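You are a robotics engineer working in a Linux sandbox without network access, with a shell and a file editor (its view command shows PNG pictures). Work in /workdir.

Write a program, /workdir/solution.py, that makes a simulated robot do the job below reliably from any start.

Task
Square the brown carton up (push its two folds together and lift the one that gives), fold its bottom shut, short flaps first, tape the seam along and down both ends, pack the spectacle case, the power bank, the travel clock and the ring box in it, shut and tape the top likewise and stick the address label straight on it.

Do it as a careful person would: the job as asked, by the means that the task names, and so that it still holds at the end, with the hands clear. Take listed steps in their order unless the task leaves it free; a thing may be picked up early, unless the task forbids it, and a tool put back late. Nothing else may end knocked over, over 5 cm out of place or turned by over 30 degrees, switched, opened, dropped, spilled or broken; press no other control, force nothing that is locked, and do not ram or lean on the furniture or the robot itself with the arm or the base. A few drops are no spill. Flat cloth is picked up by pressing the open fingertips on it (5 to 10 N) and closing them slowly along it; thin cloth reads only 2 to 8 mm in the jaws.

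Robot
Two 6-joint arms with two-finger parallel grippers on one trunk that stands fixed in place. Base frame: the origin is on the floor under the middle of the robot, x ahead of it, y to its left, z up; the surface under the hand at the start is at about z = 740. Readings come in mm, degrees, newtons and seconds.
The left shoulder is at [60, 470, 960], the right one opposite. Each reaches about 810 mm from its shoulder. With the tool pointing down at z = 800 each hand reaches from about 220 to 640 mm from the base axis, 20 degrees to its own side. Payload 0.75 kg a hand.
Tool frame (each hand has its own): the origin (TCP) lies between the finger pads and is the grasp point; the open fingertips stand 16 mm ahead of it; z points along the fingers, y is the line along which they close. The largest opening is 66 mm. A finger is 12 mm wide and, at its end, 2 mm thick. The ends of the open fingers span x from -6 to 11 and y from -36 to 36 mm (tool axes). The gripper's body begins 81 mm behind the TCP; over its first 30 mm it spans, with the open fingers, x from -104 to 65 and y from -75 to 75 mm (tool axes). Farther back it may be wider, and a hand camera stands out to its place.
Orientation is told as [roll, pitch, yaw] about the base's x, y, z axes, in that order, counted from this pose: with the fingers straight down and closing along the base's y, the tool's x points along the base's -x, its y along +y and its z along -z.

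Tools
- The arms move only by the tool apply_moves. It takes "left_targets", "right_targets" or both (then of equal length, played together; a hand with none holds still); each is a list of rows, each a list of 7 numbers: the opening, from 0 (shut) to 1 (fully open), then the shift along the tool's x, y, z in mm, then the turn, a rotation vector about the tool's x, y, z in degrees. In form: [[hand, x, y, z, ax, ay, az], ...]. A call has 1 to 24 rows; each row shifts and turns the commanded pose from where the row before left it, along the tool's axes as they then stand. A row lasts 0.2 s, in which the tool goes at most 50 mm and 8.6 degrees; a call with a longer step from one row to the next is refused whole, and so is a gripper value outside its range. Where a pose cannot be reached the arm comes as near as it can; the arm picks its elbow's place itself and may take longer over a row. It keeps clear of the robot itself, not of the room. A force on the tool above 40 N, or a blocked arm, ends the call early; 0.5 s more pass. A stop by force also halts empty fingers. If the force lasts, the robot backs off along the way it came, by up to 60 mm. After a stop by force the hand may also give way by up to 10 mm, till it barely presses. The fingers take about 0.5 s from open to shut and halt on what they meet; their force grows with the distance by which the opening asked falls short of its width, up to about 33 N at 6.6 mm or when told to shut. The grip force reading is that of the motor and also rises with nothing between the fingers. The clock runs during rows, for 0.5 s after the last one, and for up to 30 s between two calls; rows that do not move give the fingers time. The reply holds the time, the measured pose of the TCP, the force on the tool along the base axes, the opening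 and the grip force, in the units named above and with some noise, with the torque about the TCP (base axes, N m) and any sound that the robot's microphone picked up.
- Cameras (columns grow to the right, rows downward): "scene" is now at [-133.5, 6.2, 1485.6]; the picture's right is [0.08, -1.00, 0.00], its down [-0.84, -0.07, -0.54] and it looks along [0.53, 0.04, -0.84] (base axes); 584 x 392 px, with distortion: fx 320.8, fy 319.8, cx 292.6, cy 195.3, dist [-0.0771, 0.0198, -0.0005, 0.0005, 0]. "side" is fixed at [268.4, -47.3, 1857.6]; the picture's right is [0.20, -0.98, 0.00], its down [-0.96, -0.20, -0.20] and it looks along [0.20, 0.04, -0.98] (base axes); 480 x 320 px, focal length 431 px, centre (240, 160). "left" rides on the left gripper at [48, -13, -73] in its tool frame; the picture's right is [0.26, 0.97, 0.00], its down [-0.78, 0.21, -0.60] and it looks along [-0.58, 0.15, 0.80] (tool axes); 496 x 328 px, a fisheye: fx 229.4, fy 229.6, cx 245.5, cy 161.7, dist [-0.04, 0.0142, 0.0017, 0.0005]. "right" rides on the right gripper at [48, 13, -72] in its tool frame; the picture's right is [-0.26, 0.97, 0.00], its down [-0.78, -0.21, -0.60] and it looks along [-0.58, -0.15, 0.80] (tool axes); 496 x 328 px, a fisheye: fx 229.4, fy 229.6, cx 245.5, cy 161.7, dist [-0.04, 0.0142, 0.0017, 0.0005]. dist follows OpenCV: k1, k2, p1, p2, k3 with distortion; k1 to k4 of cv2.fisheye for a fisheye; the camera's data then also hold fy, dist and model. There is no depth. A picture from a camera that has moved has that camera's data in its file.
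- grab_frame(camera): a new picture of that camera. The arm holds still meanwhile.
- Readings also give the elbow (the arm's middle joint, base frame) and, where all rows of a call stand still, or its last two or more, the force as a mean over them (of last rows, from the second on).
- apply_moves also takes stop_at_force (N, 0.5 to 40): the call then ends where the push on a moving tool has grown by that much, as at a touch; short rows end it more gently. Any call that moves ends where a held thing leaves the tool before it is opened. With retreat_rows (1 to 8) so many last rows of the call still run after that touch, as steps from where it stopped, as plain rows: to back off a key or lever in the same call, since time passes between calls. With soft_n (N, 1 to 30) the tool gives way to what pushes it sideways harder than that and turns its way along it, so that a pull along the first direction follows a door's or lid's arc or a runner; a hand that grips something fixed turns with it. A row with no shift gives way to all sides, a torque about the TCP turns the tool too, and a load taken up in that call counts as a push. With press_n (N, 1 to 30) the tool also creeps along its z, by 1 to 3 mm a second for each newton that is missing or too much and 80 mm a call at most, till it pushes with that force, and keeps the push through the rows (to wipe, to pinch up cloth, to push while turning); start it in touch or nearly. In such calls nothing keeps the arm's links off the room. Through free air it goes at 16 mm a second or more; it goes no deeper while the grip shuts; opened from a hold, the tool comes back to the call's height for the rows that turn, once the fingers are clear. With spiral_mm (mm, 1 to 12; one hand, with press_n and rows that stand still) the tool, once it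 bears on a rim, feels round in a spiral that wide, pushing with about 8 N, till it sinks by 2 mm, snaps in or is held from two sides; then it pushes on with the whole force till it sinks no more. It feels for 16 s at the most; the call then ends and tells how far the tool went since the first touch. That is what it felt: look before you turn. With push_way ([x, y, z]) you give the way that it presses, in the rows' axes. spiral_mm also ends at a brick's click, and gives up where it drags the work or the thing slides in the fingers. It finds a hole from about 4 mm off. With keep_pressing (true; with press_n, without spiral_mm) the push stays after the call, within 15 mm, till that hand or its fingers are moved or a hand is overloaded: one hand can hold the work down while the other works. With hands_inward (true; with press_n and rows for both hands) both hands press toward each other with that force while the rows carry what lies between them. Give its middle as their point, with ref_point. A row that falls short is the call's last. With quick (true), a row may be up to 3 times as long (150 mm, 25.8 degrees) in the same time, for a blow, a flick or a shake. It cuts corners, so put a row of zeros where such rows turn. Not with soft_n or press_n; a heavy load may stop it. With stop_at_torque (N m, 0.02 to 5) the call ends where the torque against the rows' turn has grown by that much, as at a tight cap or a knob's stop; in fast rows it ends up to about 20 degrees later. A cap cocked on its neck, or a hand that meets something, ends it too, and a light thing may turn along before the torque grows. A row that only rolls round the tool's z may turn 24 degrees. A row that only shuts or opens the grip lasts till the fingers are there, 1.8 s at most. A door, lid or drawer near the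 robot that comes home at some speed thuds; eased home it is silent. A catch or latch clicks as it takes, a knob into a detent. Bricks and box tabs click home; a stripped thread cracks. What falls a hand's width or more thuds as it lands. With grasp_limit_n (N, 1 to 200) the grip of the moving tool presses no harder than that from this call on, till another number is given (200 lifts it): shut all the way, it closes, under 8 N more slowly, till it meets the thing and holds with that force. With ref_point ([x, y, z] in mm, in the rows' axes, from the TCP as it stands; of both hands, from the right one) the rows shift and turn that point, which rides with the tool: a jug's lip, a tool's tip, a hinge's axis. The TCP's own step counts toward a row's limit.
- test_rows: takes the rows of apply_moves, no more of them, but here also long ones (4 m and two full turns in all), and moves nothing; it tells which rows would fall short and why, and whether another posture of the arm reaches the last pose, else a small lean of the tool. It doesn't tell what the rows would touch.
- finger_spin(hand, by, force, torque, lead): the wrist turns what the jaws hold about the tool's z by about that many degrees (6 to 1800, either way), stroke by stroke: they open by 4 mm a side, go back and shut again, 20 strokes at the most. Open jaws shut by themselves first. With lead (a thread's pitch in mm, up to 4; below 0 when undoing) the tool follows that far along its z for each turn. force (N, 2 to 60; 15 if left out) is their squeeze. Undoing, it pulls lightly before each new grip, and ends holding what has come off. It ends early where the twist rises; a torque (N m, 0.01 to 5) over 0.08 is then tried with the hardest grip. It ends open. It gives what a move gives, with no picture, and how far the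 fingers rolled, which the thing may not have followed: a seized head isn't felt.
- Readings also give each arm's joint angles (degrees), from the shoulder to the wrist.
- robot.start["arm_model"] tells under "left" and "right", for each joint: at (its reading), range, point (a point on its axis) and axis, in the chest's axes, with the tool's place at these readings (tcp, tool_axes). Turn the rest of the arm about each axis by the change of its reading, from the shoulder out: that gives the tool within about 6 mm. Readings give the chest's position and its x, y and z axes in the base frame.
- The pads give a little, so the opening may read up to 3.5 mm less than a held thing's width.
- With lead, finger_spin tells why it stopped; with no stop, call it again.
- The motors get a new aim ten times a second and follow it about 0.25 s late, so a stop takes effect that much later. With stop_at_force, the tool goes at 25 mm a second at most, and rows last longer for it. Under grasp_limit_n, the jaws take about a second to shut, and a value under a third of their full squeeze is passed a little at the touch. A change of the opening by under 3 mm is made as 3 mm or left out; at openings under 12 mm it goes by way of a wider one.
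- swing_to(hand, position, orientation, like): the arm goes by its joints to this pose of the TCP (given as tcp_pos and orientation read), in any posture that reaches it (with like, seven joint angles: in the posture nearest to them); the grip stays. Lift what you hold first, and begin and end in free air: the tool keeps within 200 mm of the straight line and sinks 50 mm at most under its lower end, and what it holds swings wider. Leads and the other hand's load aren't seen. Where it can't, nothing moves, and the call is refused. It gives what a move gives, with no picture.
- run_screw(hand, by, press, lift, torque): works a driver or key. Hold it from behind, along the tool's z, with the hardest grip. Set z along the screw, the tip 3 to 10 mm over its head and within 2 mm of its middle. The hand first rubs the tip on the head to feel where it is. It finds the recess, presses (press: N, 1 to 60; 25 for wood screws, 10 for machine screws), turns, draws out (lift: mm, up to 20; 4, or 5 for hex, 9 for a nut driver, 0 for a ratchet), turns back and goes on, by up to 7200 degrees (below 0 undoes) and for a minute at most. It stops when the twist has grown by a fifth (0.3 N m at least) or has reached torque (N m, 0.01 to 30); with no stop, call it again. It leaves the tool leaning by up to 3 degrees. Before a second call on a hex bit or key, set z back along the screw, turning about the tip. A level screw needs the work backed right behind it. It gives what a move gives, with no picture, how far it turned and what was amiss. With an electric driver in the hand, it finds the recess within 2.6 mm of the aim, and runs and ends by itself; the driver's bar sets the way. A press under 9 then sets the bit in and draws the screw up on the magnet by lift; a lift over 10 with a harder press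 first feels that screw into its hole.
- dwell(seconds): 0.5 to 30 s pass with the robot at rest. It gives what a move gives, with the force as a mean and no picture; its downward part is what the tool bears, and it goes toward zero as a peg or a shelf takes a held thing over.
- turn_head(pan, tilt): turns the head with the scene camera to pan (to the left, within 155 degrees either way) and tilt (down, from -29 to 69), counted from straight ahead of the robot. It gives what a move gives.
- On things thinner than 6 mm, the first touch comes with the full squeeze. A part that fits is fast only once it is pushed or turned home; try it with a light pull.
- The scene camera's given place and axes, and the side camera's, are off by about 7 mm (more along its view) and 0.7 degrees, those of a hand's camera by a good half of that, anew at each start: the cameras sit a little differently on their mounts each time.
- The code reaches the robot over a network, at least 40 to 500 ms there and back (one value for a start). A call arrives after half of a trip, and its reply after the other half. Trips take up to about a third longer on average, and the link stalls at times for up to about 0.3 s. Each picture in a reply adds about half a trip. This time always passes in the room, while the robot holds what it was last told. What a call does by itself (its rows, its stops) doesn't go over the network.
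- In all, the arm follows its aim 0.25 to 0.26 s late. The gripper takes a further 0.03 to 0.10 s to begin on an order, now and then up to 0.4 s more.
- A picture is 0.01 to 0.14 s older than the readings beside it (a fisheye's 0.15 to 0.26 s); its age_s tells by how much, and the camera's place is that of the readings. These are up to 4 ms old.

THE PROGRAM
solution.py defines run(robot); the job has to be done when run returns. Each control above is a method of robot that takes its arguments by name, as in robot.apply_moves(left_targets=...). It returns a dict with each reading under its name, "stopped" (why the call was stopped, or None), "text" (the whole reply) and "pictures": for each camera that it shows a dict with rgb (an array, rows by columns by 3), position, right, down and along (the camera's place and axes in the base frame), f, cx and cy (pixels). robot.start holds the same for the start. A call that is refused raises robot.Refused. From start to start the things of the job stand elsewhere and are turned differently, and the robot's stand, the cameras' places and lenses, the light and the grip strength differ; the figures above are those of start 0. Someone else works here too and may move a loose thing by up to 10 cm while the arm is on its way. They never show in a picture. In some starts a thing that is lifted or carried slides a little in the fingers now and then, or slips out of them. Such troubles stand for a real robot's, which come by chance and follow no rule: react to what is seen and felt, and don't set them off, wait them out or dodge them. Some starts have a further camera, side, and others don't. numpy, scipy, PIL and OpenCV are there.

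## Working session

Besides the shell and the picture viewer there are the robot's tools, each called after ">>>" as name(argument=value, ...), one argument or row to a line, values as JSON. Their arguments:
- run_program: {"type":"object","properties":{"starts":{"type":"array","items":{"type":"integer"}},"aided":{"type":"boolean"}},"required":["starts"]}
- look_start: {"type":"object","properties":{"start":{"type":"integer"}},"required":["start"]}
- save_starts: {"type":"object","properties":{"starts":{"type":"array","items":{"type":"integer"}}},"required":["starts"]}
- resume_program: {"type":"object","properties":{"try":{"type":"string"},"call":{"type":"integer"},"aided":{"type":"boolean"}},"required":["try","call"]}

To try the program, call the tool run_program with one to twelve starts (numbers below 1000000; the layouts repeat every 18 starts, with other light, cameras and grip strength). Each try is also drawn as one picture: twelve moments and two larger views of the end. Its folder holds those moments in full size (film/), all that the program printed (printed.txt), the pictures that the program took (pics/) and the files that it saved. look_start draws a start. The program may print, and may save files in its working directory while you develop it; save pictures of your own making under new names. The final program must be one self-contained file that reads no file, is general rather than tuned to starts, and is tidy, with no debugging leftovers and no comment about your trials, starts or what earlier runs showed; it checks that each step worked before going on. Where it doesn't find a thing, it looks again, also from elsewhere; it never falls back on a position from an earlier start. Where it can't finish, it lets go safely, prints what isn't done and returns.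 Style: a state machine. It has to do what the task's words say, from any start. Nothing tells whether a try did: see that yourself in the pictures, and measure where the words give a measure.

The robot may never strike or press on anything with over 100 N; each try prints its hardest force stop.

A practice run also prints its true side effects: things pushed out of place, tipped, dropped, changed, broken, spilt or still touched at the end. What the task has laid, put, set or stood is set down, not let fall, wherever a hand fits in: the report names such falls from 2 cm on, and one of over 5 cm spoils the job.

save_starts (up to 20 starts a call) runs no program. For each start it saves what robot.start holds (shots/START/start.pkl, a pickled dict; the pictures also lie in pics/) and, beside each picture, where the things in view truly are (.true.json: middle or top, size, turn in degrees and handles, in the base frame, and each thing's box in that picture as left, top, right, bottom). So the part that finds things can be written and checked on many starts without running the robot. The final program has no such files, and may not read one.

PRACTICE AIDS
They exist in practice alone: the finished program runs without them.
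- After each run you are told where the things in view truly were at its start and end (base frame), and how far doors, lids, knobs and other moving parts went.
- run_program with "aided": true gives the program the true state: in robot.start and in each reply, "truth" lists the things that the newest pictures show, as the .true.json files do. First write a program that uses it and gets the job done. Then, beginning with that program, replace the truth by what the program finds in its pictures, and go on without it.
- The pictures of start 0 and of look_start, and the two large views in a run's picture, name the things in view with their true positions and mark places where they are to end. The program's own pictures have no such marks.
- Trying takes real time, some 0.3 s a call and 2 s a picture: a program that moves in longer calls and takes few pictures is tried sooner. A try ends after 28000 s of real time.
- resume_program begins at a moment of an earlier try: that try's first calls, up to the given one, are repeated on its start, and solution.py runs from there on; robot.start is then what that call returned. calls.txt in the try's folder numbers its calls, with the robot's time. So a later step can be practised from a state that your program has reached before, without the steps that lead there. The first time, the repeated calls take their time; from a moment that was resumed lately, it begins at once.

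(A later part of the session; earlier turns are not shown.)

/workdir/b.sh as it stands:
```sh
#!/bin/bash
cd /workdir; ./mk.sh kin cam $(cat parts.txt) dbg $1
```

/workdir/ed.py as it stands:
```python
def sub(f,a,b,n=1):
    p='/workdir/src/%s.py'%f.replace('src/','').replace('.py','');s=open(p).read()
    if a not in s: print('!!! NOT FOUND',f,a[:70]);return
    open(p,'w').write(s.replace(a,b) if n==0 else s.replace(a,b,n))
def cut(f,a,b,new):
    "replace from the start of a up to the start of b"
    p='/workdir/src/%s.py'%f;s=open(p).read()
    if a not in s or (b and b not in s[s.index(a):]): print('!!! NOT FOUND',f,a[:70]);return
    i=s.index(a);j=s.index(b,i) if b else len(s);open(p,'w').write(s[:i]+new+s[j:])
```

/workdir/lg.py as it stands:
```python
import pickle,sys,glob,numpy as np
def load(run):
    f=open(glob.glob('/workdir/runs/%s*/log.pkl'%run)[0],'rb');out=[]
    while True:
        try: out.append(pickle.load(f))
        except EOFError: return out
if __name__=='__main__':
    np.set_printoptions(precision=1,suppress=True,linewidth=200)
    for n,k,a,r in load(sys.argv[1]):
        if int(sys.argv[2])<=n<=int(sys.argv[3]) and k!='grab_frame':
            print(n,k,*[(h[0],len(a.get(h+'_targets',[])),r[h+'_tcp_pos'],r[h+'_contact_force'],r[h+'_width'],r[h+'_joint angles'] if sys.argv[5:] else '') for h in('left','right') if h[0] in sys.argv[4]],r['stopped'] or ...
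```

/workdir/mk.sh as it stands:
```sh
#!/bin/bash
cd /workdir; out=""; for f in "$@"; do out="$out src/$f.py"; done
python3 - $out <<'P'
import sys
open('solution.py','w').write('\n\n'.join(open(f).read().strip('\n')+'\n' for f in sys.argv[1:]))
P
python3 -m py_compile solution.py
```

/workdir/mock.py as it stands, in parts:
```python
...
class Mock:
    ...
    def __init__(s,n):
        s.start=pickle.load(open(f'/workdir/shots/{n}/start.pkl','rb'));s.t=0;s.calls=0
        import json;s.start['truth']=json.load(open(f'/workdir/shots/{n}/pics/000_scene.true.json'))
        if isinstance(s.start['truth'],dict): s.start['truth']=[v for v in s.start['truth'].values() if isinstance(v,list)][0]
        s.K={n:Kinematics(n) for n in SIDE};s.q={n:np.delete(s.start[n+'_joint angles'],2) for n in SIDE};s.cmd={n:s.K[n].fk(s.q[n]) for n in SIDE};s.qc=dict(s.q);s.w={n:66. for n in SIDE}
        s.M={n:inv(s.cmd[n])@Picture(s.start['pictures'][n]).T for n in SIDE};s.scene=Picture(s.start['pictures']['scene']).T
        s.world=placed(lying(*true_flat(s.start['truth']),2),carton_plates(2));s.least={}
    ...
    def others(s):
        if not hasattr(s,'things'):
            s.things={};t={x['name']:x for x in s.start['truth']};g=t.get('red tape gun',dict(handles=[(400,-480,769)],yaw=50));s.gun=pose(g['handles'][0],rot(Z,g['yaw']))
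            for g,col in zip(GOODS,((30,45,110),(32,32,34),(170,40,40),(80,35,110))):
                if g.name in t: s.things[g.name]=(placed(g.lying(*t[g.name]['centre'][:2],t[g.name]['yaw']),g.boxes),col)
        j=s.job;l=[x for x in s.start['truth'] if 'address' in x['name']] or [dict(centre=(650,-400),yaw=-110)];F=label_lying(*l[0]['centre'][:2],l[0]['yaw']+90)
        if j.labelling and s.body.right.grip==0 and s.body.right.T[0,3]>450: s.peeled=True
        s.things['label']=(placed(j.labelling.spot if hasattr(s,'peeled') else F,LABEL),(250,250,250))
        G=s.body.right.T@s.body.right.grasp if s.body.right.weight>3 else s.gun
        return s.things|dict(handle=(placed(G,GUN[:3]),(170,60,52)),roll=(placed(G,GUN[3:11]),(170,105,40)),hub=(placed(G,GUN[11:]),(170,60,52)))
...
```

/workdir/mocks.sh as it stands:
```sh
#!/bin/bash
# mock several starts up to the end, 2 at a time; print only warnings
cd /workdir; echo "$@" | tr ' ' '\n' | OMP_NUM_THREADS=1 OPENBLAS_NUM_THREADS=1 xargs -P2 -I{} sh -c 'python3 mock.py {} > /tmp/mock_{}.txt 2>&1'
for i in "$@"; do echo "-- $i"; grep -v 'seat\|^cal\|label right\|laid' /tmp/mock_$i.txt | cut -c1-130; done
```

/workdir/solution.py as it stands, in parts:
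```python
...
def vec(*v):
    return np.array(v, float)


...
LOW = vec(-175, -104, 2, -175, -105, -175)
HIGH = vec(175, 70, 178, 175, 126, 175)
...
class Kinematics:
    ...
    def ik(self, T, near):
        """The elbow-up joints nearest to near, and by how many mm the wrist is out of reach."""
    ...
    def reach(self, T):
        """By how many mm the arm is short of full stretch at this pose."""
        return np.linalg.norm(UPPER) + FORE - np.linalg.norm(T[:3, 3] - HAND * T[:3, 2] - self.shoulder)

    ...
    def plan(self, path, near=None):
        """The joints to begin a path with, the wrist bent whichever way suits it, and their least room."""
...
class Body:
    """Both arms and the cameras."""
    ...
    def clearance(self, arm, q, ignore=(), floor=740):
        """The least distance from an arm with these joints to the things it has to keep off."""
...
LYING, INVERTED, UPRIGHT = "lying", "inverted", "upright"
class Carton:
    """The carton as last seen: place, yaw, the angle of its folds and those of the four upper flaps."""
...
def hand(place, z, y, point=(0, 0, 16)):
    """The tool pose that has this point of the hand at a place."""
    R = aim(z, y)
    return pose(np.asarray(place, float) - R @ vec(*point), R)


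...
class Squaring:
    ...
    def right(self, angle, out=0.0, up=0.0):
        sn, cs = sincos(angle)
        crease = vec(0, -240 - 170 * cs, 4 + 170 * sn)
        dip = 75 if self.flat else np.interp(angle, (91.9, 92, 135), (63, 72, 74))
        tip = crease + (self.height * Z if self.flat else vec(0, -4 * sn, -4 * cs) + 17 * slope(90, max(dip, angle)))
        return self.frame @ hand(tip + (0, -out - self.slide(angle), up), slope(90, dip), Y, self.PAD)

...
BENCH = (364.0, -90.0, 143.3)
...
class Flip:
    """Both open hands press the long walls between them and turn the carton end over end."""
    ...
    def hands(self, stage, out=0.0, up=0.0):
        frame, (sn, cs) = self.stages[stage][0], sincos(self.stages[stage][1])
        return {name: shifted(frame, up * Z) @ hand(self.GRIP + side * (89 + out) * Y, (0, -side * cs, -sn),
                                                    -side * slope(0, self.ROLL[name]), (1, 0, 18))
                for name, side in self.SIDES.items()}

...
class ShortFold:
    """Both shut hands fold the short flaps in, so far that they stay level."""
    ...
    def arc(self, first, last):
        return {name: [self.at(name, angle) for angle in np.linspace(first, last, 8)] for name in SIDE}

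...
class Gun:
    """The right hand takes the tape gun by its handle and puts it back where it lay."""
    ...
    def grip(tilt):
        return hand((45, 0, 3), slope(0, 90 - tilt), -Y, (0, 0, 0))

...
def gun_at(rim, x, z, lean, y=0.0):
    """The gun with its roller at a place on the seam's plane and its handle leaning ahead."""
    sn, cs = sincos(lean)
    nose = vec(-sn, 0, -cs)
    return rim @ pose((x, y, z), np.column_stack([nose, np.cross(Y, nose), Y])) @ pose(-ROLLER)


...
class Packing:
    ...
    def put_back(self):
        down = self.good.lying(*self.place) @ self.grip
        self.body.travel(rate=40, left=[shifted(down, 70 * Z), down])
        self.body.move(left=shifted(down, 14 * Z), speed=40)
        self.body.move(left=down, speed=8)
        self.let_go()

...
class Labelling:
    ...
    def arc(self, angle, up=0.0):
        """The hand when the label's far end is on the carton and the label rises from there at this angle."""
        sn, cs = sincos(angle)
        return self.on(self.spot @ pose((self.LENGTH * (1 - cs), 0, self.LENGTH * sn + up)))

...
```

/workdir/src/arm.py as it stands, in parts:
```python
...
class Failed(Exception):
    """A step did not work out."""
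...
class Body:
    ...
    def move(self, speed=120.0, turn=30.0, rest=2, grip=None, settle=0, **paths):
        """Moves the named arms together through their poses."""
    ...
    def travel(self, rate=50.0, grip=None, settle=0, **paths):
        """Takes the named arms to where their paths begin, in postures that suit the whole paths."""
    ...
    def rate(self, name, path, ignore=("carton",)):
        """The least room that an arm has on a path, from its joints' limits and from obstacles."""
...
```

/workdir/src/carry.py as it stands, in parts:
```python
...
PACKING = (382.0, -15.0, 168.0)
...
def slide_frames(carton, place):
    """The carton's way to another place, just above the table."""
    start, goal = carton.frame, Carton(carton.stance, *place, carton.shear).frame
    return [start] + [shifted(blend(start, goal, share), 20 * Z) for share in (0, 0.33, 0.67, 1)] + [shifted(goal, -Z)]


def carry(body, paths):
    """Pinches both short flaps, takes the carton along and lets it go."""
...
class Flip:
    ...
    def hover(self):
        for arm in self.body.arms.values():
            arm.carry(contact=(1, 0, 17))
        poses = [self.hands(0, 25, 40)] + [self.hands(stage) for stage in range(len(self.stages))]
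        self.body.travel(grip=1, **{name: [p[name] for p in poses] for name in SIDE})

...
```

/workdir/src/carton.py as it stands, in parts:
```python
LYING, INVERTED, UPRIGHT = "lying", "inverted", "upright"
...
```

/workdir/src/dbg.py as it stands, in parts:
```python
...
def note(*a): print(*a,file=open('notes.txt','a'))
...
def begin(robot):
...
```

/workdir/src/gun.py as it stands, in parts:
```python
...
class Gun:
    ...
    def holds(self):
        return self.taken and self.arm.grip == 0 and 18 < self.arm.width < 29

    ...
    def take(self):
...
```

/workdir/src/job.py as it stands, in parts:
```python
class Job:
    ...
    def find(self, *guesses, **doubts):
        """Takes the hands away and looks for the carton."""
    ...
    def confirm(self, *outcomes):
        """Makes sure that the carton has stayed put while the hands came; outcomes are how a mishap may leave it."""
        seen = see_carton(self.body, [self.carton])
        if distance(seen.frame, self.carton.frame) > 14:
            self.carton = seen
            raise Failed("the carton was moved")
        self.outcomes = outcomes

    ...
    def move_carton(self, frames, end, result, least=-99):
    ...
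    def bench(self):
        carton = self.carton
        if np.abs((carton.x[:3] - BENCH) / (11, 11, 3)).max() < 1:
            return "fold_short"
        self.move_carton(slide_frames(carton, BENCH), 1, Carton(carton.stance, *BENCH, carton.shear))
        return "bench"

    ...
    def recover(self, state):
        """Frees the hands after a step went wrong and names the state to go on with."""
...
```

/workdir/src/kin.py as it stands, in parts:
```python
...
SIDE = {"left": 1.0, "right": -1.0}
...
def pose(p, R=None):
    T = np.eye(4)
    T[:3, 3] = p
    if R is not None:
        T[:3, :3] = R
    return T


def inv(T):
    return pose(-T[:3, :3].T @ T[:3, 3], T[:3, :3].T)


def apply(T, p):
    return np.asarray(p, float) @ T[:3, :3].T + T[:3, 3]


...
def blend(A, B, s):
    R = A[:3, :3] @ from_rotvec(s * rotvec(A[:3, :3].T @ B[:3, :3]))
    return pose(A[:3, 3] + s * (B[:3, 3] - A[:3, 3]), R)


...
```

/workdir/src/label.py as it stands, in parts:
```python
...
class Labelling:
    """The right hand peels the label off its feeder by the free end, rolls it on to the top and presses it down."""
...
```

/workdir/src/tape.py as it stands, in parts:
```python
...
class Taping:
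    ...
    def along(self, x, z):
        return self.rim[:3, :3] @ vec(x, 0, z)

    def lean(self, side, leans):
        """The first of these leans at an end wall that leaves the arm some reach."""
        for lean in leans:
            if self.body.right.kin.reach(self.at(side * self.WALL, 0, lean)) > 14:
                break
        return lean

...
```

```bash
cd /workdir; grep -H "was moved" runs/*/printed.txt | sed 's/runs.//;s/.printed.txt//' | cut -c1-90; grep -h "==" runs/097_start55/notes.txt | sed -n 15,20p | tr '\n' ' '; python3 lg.py 097_start55 357 360 r j | cut -c1-200;  python3 lg.py 097_start63 474 477 r j | cut -c1-200; python3 lg.py 097_start65 383 383 r j | cut -c1-200
```

```text
092_start21:FAILED tape: the carton was moved 278
092_start31:FAILED stand: the carton was moved 107
094_start29:FAILED peel_label: the label was moved 605
094_start29:FAILED peel_label: the label was moved 631
094_start49:FAILED take_good: the power bank was moved 412
094_start49:FAILED peel_label: the label was moved 701
094_start49:FAILED peel_label: the label was moved 712
094_start52:FAILED take_good: the spectacle case was moved 305
== lay_gun 330 == check_tape 344 == flip 355 == flip 386 == take_good 386 == stow 404 357 swing_to ('r', 0, [423.4, -347.0, 1460.2], [0.0, 0.8, -5.4], 65.6, [4.6, -7.5, 0.0, 92.5, -29.7, -70.1, 169.9]) 
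358 apply_moves ('r', 24, [224.2, -247.4, 1047.6], [8.6, 4.0, -2.2], 65.6, [33.3, -27.5, 0.0, 172.0, -30.7, -70.1, 170.8]) 
359 apply_moves ('r', 3, [213.3, -249.7, 1037.1], [4.1, 6.5, -0.8], 65.6, [34.2, -27.6, 0.0, 174.2, -30.6, -70.8, 170.5]) 
360 apply_moves ('r', 15, [212.2, -250.1, 1037.5], [3.6, 0.5, -2.2], 65.6, [34.2, -27.8, 0.0, 174.4, -30.6, -71.0, 170.7]) 
474 swing_to ('r', 0, [403.7, -324.0, 1464.9], [1.3, 1.0, 5.8], 65.8, [5.4, -8.8, 0.0, 90.9, -37.0, -70.3, 171.6]) 
475 apply_moves ('r', 24, [248.6, -243.7, 1047.6], [10.9, 2.5, -5.9], 65.8, [27.3, -22.8, 0.0, 167.6, -37.4, -71.0, 172.1]) 
476 apply_moves ('r', 4, [221.6, -250.3, 1019.7], [9.2, 3.2, -3.7], 65.8, [28.9, -23.7, 0.0, 173.4, -37.2, -71.2, 172.0]) 
477 apply_moves ('r', 15, [219.0, -250.3, 1021.0], [-0.4, -0.8, 3.3], 65.8, [29.2, -24.0, 0.0, 173.7, -37.1, -71.7, 171.8]) 
383 apply_moves ('r', 4, [229.1, -258.5, 1029.2], [7.9, 4.0, -4.9], 65.8, [28.7, -24.6, 0.0, 173.9, -33.3, -72.5, 172.0]) 
```

```bash
cd /workdir; grep -n "see \|==" runs/092_start21/notes.txt runs/092_start21/printed.txt | sed 's/.*txt://' | sed -n 14,40p | cut -c1-46 | paste - - - ; echo; grep -n "see \|==" runs/097_start70/notes.txt | sed -n 17,30p | cut -c1-50 | paste - - -; python3 lg.py 097_start70 159 163 lr | cut -c1-150
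```

```text
30:  see 335 -14 93 90 0.74/85	32:  see 363 -91 145 90 0.89/136	33:== bench 150
34:== fold_short 150	35:  see 363 -91 145 90 0.86/97	36:  see 345 -136 159 91 -2 30 -3 26 0.66/88
37:  see 348 -132 162 90 0.66/42	39:  see 346 -140 161 89 -2 87 -3 87 0.71/108	40:== fold_long 192
41:  see 345 -141 162 90 0.66/101	43:  see 343 -143 163 91 53 88 54 88 0.78/96	44:== take_gun 211
52:== tape 242	55:  see 345 -143 163 90 0.80/59	
159 apply_moves ('l', 6, [267.2, -80.9, 965.5], [-8.0, 4.7, 26.8], 0.0, '') ('r', 6, [466.9, -105.1, 967.1], [13.7, -4.4, 26.5], 0.0, '') 
160 apply_moves ('l', 6, [241.0, -77.3, 947.2], [-18.3, 18.3, 27.2], 0.0, '') ('r', 6, [484.5, -110.3, 944.7], [16.1, 4.6, 35.6], 0.0, '') 
161 apply_moves ('l', 4, [240.9, -77.2, 947.3], [-6.7, 3.4, 26.0], 0.0, '') ('r', 4, [484.4, -110.7, 944.8], [5.6, 3.6, 25.8], 0.0, '') 
162 apply_moves ('l', 4, [240.7, -77.2, 947.3], [-5.9, 4.3, 26.9], 0.0, '') ('r', 4, [484.1, -110.9, 944.5], [5.8, 8.4, 29.9], 0.0, '') 
163 apply_moves ('l', 4, [240.7, -77.0, 947.6], [0.8, -1.2, 1.3], 0.0, '') ('r', 4, [485.3, -111.3, 945.6], [-0.7, -0.9, 2.1], 0.0, '') stopped in row
```

```bash
cd /workdir; python3 - <<'E'
from ed import sub,cut
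cut('fold','        way = vec(-side * np.interp','\n    def push','''        way = vec(-side * np.interp(angle, (120, 165), (0.25, -0.05)), -0.58, -1)
        return self.rim @ hand((side * (122 - 50 * sn + 4 * cs + out), -45, 50 * cs + 4 * sn - 3 + up), way, X)
''')
sub('carry','BENCH = (364.0, -90.0, 143.3)','BENCH = (362.0, -82.0, 143.3)')
sub('gun','hand((45, 0, 3)','hand((45, 0, 2)')
sub('kin','HIGH = vec(175, 70, 178,','HIGH = vec(175, 70, 170,')
sub('kin','max(raised[2], 30)','np.clip(raised[2], 30, 162)')
sub('arm','PARK = vec(5, -8, 92)','PARK = vec(17, -8, 92)')
E
./b.sh main; cat > a6.py <<'E'
from solution import *
import mock
b=Body(mock.Mock(9));del b.obstacles['goods']
def per(n,P):
    k=b.arms[n].kin;q,room=k.plan(P);o=[]
    for T in P: q=k.ik(T,q)[0];o.append((k.reach(T),min(*(q-LOW),*(HIGH-q)),b.clearance(b.arms[n],q)))
    return '%d/%d/%d'%tuple(np.min(o,0))
for d in ((0,0,0),(0,0,5),(0,0,-5)):
  c=Carton(INVERTED,*np.add(BENCH,d));f=Flip(b,c);k=b.right.kin
  w=ShortFold(b,c)
  print(d,[int(k.reach(gun_at(c.rim,*p)@Gun.grip(56))) for p in((-136,0,-40),(-136,0,-31),(136,0,62),(136,0,56))],'Sl',per('left',w.arc(0,146)['left']),end=' ')
  for n,rolls in (('left',(0,)),('right',(-25,-15,0,15,25,35))):
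    for r in rolls:
        f.ROLL={'left':r,'right':r};print(n[0],r,per(n,[f.hands(0,18,40)[n]]+[f.hands(s)[n] for s in range(len(f.stages))]),end=' | ')
  print()
E
python3 a6.py
```

```text
(0, 0, 0) [16, 29, 17, 23] Sl 26/18/107 l 0 39/6/20 | r -25 275/-64/-19 | r -15 275/-4/-27 | r 0 275/-4/-7 | r 15 275/9/2 | r 25 275/11/0 | r 35 275/11/-2 | 
(0, 0, 5) [-11, 3, 48, 53] Sl 16/15/104 l 0 66/12/20 | r -25 275/7/-19 | r -15 275/8/-10 | r 0 275/5/1 | r 15 275/6/2 | r 25 275/12/0 | r 35 275/12/-2 | 
(0, 0, -5) [45, 55, -13, -6] Sl 35/21/108 l 0 12/-1/20 | r -25 275/-63/-20 | r -15 275/-63/-29 | r 0 275/-4/-23 | r 15 275/10/-3 | r 25 275/12/0 | r 35 275/12/-6 | 
```

```bash
cd /workdir; python3 - <<'E'
from ed import sub,cut
sub('carry','"right": 15}','"right": 22}')
sub('carry','[self.hands(0, 25, 40)]','[self.hands(0, 20, 40)]')
sub('tape','(-40, -37, -34, -31)), self.lean(1, (62, 59, 56))','range(-40, -24, 3)), self.lean(1, range(62, 52, -3))')
sub('carry','\n\nclass Flip:','''

def plan_shove(body, carton, place):
    """The hands' ways to take the carton between them by two walls and push it to a place: across, then along."""
    goal = Carton(carton.stance, *place).frame
    off = apply(inv(goal), carton.middle)
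    across = abs(carton.yaw - place[2]) > 2.5 or abs(off[1]) > 7
    goal, half = (goal @ pose(off * X), 88) if across else (goal, 123)
    height, paths = -25 if carton.stance == INVERTED else 10, {}
    for name, side in SIDE.items():
        normal = -side * Y if across else side * X
        stages = [(0, 25, 60), (0, 16, 0), (0, 0, 0), (0.5, 0, 0), (1, 0, 0), (1, 12, 2), (1, 25, 60)]
        options = [[blend(carton.frame, goal, share) @ hand(normal * (half + out) + (height + up) * Z,
                                                           -normal - dip * Z, flip * np.cross(Z, normal))
                    for share, out, up in stages] for dip in (0.7, 0.45) for flip in (1, -1)]
        room, path = max(((min(body.rate(name, path), 15), path) for path in options), key=lambda option: option[0])
        note('  shove', name, across, round(room))
        if room > 0:
            paths[name] = path
    if not paths:
        raise Failed("the carton is out of reach")
    return paths


def shove(body, paths):
    for arm in body.arms.values():
        arm.carry()
    for first, last, speed in ((1, 2, 60), (2, 5, 20), (5, 7, 50)):
        body.move(speed=speed, turn=speed / 3, settle=2 * (last < 7), **{name: path[first:last] for name, path in paths.items()})


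class Flip:''')
sub('carton','    def bounds(self):','''    def off(self, place):
        """How far it is from a place, in steps of 11 mm or 3 degrees."""
        return np.abs((self.x[:3] - place) / (11, 11, 3)).max()

    def bounds(self):''')
sub('job','''"stow": "take_good"}
''','''"stow": "take_good"}
    PLACES = {"fold_short": (BENCH, 1), "fold_long": (BENCH, 2), "take_gun": (BENCH, 1.3), "flip": (BENCH, 1.7),
              "take_good": (PACKING, 3), "peel_label": (BENCH, 3)}
''')
sub('job','self.labelling = None','self.labelling = self.waiting = None')
sub('job','    def done(self, step):','''    def misplaced(self, state):
        place, slack = self.PLACES[state]
        return self.carton.off(place) > slack

    def before(self, state):
        """This state, or first the one that brings the carton to where this one needs it."""
        if state in self.PLACES and self.misplaced(state):
            self.waiting = state
            return "shift"
        return state

    def done(self, step):''')
sub('job','''            return "bench"
        there''','''            return "fold_short"
        there''')
cut('job','    def bench(self):','\n    def fold_short','''    def shift(self):
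        """Carries the carton by its short flaps or, once they are folded, shoves it."""
        carton, place = self.carton, self.PLACES[self.waiting][0]
        result = Carton(carton.stance, *place, *carton.x[3:])
        if carton.flaps[1::2].max() < 20:
            self.move_carton(slide_frames(carton, place), 1, result)
        else:
            paths = plan_shove(self.body, carton, place)
            self.body.travel(grip=1, **paths)
            self.confirm(result)
            shove(self.body, paths)
            self.find(result, carton)
        return self.waiting
''')
sub('job','''        if self.outcomes:
            self.find(self.carton, *self.outcomes, flaps=8)
        self.gun.take()
        return "lay_gun" if self.taped else "tape"''','''        self.gun.take()
        return "lay_gun" if self.taped else "tape"''')
sub('job','''        return "check_tape" if taped else "take_gun"''','''        if taped:
            return "check_tape"
        self.find(self.carton, *self.outcomes, flaps=8)
        return "take_gun"''')
sub('job','''        if self.carton.stance == UPRIGHT:
            return "take_good"
        way = Flip''','''        way = Flip''')
sub('job','''        self.find(*self.outcomes, shear=1, flaps=3)
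        return "flip"''','''        self.find(*self.outcomes, self.carton, shear=1, flaps=3)
        return "take_good" if self.carton.stance == UPRIGHT else "flip"''')
sub('job','if self.unpacked else "bench"','if self.unpacked else "fold_short"')
sub('job','Labelling(self.body, self.carton)','Labelling(self.body)')
sub('job','''        self.labelling.hover()
''','''        self.labelling.hover(self.carton)
        self.confirm()
''')
sub('job','''        if state == "lay_label" or state == "stow" and self.packing.holds():
            return state
''','''        if state == "lay_label":
            return state
        if state == "stow" and self.packing.holds():
            if not self.misplaced("take_good"):
                return state
            self.packing.put_back()
''')
sub('job','''        return self.BEGIN_AGAIN.get(state, state)''','''        if state == "flip" and self.carton.stance == UPRIGHT:
            return "take_good"
        return self.waiting if state == "shift" else self.BEGIN_AGAIN.get(state, state)''')
sub('label','''    def __init__(self, body, carton):
        self.body, self.arm, self.spot = body, body.right, carton.rim @ self.SPOT''','''    def __init__(self, body):
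        self.body, self.arm, self.spot = body, body.right, None''')
sub('label','''    def hover(self):
''','''    def hover(self, carton):
        self.spot = carton.rim @ self.SPOT
''')
sub('main','''            job.visits[state] += 1
''','''            state = job.before(state)
            job.visits[state] += 1
''')
sub('dbg',"        j.visits[state]+=1\n","        state=j.before('fold_short' if state=='bench' else state);j.visits[state]+=1\n")
E
sed -i "s/if j.labelling and s.body.right.grip==0 and s.body.right.T\[0,3\]>450: s.peeled=True/if j.labelling and s.body.right.grip==0 and s.body.right.T[0,3]>450: s.peeled=True\n        if hasattr(s,'peeled') and j.labelling.spot is None: j.labelling.spot=j.carton.rim@j.labelling.SPOT/" mock.py
cat > src/e48.py <<'E'
def run(robot):
    j,state=begin(robot);b=j.body;j.waiting='take_gun'
    for d in [(0,0,0),(75,-55,18),(0,0,0),(-15,90,-20),(0,0,0),(95,30,10),(0,0,0)]:
        j.PLACES={'take_gun':(tuple(np.add(BENCH,d)),1.0)};o=[]
        try:
            for _ in range(4):
                if not j.misplaced('take_gun'): break
                j.shift();o.append((j.carton.x[:3]-j.PLACES['take_gun'][0]).round().astype(int))
        except Failed as e: print('FAILED',e,b.robot.n);j.recover('shift')
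        print(d,*o)
E
./b.sh main; ./mocks.sh 16 2 | cut -c1-120; ./b.sh e48; ls runs/097_start59/k_* | sed 's/.*k_//' | tr '\n' ' '; python3 mock.py 097_start59 187; grep shove /tmp/mk/notes.txt | tail -26 | cut -c9- | tr '\n' ';'
```

```text
-- 16
TIGHT 98 right -13 carton 6 [ 67 -14 153 -93  36 131]
not done: pack the spectacle case, pack the power bank, pack the travel clock, pack the ring box, fold the top shut, tap
mock done t=1682 calls=734
-- 2
not done: pack the spectacle case, pack the power bank, pack the travel clock, pack the ring box, fold the top shut, tap
mock done t=1700 calls=742
None_662.pkl bench_136.pkl bench_150.pkl bench_473.pkl bench_488.pkl tape_282.pkl tape_612.pkl flip_292.pkl flip_318.pkl fold_long_187.pkl fold_long_511.pkl fold_short_150.pkl fold_short_488.pkl lay_gun_270.pkl lay_gun_601.pkl lay_label_636.pkl peel_label_622.pkl smooth_label_646.pkl square_104.pkl square_51.pkl square_74.pkl stand_104.pkl stand_120.pkl stand_136.pkl stow_338.pkl stow_376.pkl stow_417.pkl stow_456.pkl take_good_318.pkl take_good_357.pkl take_good_396.pkl take_good_436.pkl take_gun_206.pkl take_gun_534.pkl tape_221.pkl tape_550.pkl resumed 097_start59/k_fold_long_187.pkl 0.2
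TIGHT 196 right -32 carton 0 [ 46 -18 145 -21 -16  16]
(0, 0, 0) [0 0 0]
TIGHT 204 right -32 carton 0 [ 50 -19 145  -9 -15   7]
(75, -55, 18) [0 0 0]
(0, 0, 0) [0 0 0]
TIGHT 230 right -32 carton 0 [ 50 -19 145  -9 -15   7]
(-15, 90, -20) [0 0 0]
TIGHT 251 right -31 carton 1 [ 69 -17 144  43 -19 -32]
(0, 0, 0) [0 0 0]
TIGHT 258 right -32 carton 0 [ 50 -19 145  -9 -15   7]
(95, 30, 10) [0 0 0]
(0, 0, 0) [0 0 0]
mock done t=711 calls=99
left True 15;right True 15;left True 15;right True 15;left True 15;right True 15;left True 15;right True 15;left True 15;right True 15;left True 15;right True 15;left True 7;right True 15;left True 11;right True 15;left True -62;right True 15;left True -83;right True 15;left True -8;right True 7;left True 11;right True 15;left True -27;right True 15;
```

```bash
cd /workdir && ls && cat b.sh && wc -l src/*.py && cat src/job.py
```

```text
__pycache__
a1.py
a2.py
a3.py
a4.py
a5.py
a6.py
an1.py
an2.py
an3.py
an4.py
an5.py
an6.py
an7.py
b.sh
chk.py
design.py
dev.py
ed.py
g1.py
k1.py
k2.py
last.sh
layouts.py
lg.py
lg2.py
lg3.py
mk.sh
mock.py
mocks.sh
mont.py
parts.txt
pics
rot.py
runs
shots
solution.py
src
src_bak1
src_bak2
src_bak3
src_old
start0
t1.py
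t2.py
tab.py
tl.sh
tl2.py
v
vis.py
zoom.py
#!/bin/bash
cd /workdir; ./mk.sh kin cam $(cat parts.txt) dbg $1
   356 src/arm.py
   114 src/cal.py
    57 src/cam.py
   136 src/carry.py
    76 src/carton.py
    84 src/dbg.py
    10 src/e27.py
    13 src/e28.py
     2 src/e29.py
     2 src/e30.py
    12 src/e31.py
    20 src/e32.py
    22 src/e33.py
     4 src/e34.py
    27 src/e35.py
     2 src/e36.py
    14 src/e37.py
     2 src/e38.py
     6 src/e39.py
     7 src/e40.py
     8 src/e41.py
    15 src/e42.py
    14 src/e43.py
     5 src/e44.py
    11 src/e45.py
     2 src/e46.py
    17 src/e47.py
    10 src/e48.py
    63 src/fold.py
   144 src/goods.py
   119 src/gun.py
   239 src/job.py
   182 src/kin.py
    88 src/label.py
    20 src/main.py
   200 src/see.py
   110 src/square.py
   141 src/tape.py
  2354 total
class Job:
    """The state machine: each state is a method that does one step, checks it and names the next state."""

    BEGIN_AGAIN = {"tape": "take_gun", "lay_gun": "take_gun", "check_tape": "take_gun", "stow": "take_good"}
    PLACES = {"fold_short": (BENCH, 1), "fold_long": (BENCH, 2), "take_gun": (BENCH, 1.3), "flip": (BENCH, 1.7),
              "take_good": (PACKING, 3), "peel_label": (BENCH, 3)}

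    def __init__(self, robot):
        self.body = Body(robot)
        self.gun = Gun(self.body)
        self.carton = self.found = self.packing = self.labelling = self.waiting = None
        self.taped, self.unpacked, self.outcomes = False, list(GOODS), []
        self.visits, self.mishaps = collections.Counter(), collections.Counter()
        self.undone = ["square the carton up", "fold the bottom shut", "tape the bottom",
                       *("pack the " + good.name for good in GOODS), "fold the top shut", "tape the top",
                       "stick the label on straight"]

    def misplaced(self, state):
        place, slack = self.PLACES[state]
        return self.carton.off(place) > slack

    def before(self, state):
        """This state, or first the one that brings the carton to where this one needs it."""
        if state in self.PLACES and self.misplaced(state):
            self.waiting = state
            return "shift"
        return state

    def done(self, step):
        side = "bottom" if self.carton.stance == INVERTED else "top"
        self.undone = [other for other in self.undone if other != step.format(side)]

    def find(self, *guesses, **doubts):
        """Takes the hands away and looks for the carton."""
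        guesses = guesses or [self.carton]
        self.body.obstacles["carton"] = guesses[0].bounds()
        world(self.body, guesses[0])
        self.body.withdraw()
        self.carton = see_carton(self.body, guesses, **doubts)
        self.outcomes = []
        return self.carton

    def confirm(self, *outcomes):
        """Makes sure that the carton has stayed put while the hands came; outcomes are how a mishap may leave it."""
        seen = see_carton(self.body, [self.carton])
        if distance(seen.frame, self.carton.frame) > 14:
            self.carton = seen
            raise Failed("the carton was moved")
        self.outcomes = outcomes

    def start(self):
        body = self.body
        body.robot.turn_head(pan=(0, 0, 12, -12)[self.mishaps["start"]], tilt=58 if self.mishaps["start"] else 50)
        body.obstacles["table"] = pose((500, 0, 770)), vec(500, 700, 60)
        body.joints({name: REST for name in SIDE})
        for name in SIDE:
            body.swing(name, REST)
        flat = Carton(LYING, *calibrate(body), 2)
        del body.obstacles["table"]
        self.found = self.find(flat)
        return "square"

    def square(self):
        carton = self.carton
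        if carton.shear > 78:
            self.done("square the carton up")
            return "stand"
        way = Squaring(self.body, carton, self.found, self.visits["square"] - 1)
        way.hover()
        self.confirm(*(way.carton(angle, way.slide(angle)) for angle in range(2, 100, 15)))
        result = (crack if way.flat else bend)(self.body, way, REP(self))
        self.find(*map(result.sheared, (0, -10, 10)), shear=12)
        return "square"

    def move_carton(self, frames, end, result, least=-99):
        paths, room = plan_carry(self.body, frames, end)
        if room < least:
            return False
        self.body.travel(grip=1, **paths)
        self.confirm(result, Carton(result.stance, *(result.x + self.carton.x)[:4] / 2))
        carry(self.body, paths)
        self.find(result, shear=5)
        return True

    def stand(self):
        carton = self.carton
        if carton.stance == INVERTED:
            return "fold_short"
        there = np.linalg.norm(carton.x[:3] - OPEN_GROUND) < 25
        if not self.move_carton(stand_frames(carton, STAND), -1, Carton(INVERTED, *STAND, 90), -99 if there else 12):
            self.move_carton(slide_frames(carton, OPEN_GROUND), -1, Carton(LYING, *OPEN_GROUND, carton.shear))
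        return "stand"

    def shift(self):
        """Carries the carton by its short flaps or, once they are folded, shoves it."""
        carton, place = self.carton, self.PLACES[self.waiting][0]
        result = Carton(carton.stance, *place, *carton.x[3:])
        if carton.flaps[1::2].max() < 20:
            self.move_carton(slide_frames(carton, place), 1, result)
        else:
            paths = plan_shove(self.body, carton, place)
            self.body.travel(grip=1, **paths)
            self.confirm(result)
            shove(self.body, paths)
            self.find(result, carton)
        return self.waiting

    def fold_short(self):
        way = ShortFold(self.body, self.carton)
        way.hover()
        self.confirm(*(self.carton.with_flaps(0, angle) for angle in (30, 60, 87)))
        way.fold(REP(self))
        self.find(self.carton.with_flaps(0, 87), flaps=3)
        return "fold_long"

    def fold_long(self):
        way = LongFold(self.body, self.carton)
        way.hover()
        self.confirm(*(self.carton.with_flaps(angle, 88) for angle in (25, 53)))
        way.fold(REP(self))
        if self.find(self.carton.with_flaps(53, 88), flaps=8).flaps[::2].min() < 40:
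            raise Failed("a long flap has sprung back")
        self.done("fold the {} shut")
        return "take_gun"

    def take_gun(self):
        self.gun.take()
        return "lay_gun" if self.taped else "tape"

    def tape(self):
        way = Taping(self.body, self.carton, self.gun)
        way.hover()
        self.confirm(*(self.carton.with_flaps(angle, 90) for angle in (70, 90)))
        way.tape(); note('  heard', ''.join(w[0] for w in self.body.heard))
        self.carton, self.taped = self.carton.with_flaps(90, 90), True
        self.body.obstacles["carton"] = self.carton.bounds()
        self.body.withdraw("left")
        return "lay_gun"

    def lay_gun(self):
        self.gun.lay()
        taped, self.taped = self.taped, False
        if taped:
            return "check_tape"
        self.find(self.carton, *self.outcomes, flaps=8)
        return "take_gun"

    def check_tape(self):
        if not is_taped(self.body, self.find(self.carton, self.carton.with_flaps(55, 88), flaps=3)):
            raise Failed("the tape does not lie all along the seam and down both ends")
        self.done("tape the {}")
        self.body.withdraw()
        return "flip" if self.carton.stance == INVERTED else "peel_label"

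    def flip(self):
        way = Flip(self.body, self.carton)
        way.hover()
        self.confirm(Carton(UPRIGHT, *PACKING))
        way.turn(REP(self))
        self.find(*self.outcomes, self.carton, shear=1, flaps=3)
        return "take_good" if self.carton.stance == UPRIGHT else "flip"

    def take_good(self):
        body, (good, *others) = self.body, self.unpacked
        picture = body.look("scene")
        for other in others:
            place = see_good(body, other, picture)
            if place is not None:
                body.obstacles[other.name] = other.lying(*place), other.half
        place = body.seek(good.name, "left", lambda picture: see_good(body, good, picture))
        body.obstacles[good.name] = good.lying(*place), good.half
        self.packing = Packing(body, good)
        self.packing.take(place, self.carton)
        del body.obstacles[good.name]
        return "stow"

    def stow(self):
        self.packing.hover(self.carton)
        self.confirm()
        self.packing.set_down(self.carton)
        self.done("pack the " + self.unpacked.pop(0).name)
        self.find()
        return "take_good" if self.unpacked else "fold_short"

    def peel_label(self):
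        self.labelling = Labelling(self.body)
        self.labelling.peel()
        return "lay_label"

    def lay_label(self):
        self.labelling.hover(self.carton)
        self.confirm()
        self.labelling.lay()
        return "smooth_label"

    def smooth_label(self):
        if self.labelling.smooth() < 6:
            self.done("stick the label on straight")
        return None

    def recover(self, state):
        """Frees the hands after a step went wrong and names the state to go on with."""
        body = self.body
        body.back_off()
        if self.gun.holds():
            body.withdraw("left")
            return "lay_gun"
        if state == "lay_label":
            return state
        if state == "stow" and self.packing.holds():
            if not self.misplaced("take_good"):
                return state
            self.packing.put_back()
        for name, arm in body.arms.items():
            arm.carry()
            body.jaws(name, 1)
        if state != "start":
            self.find(self.carton, *self.outcomes, shear=12 if state == "square" else 3, flaps=6)
        if state == "flip" and self.carton.stance == UPRIGHT:
            return "take_good"
        return self.waiting if state == "shift" else self.BEGIN_AGAIN.get(state, state)

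    def leave(self):
        """Sets down what the hands still hold, opens them and takes them away."""
        body = self.body
        body.back_off()
        try:
            if self.gun.holds():
                self.gun.lay()
            if self.packing and self.packing.holds():
                self.packing.put_back()
        finally:
            for name, arm in body.arms.items():
                if arm.held:
                    body.move(stop_at_force=15, speed=20, **{name: shifted(arm.goal, (TABLE - arm.goal[2, 3]) * Z)})
                arm.carry()
                body.jaws(name, 1)
            body.back_off()
            body.withdraw()
```

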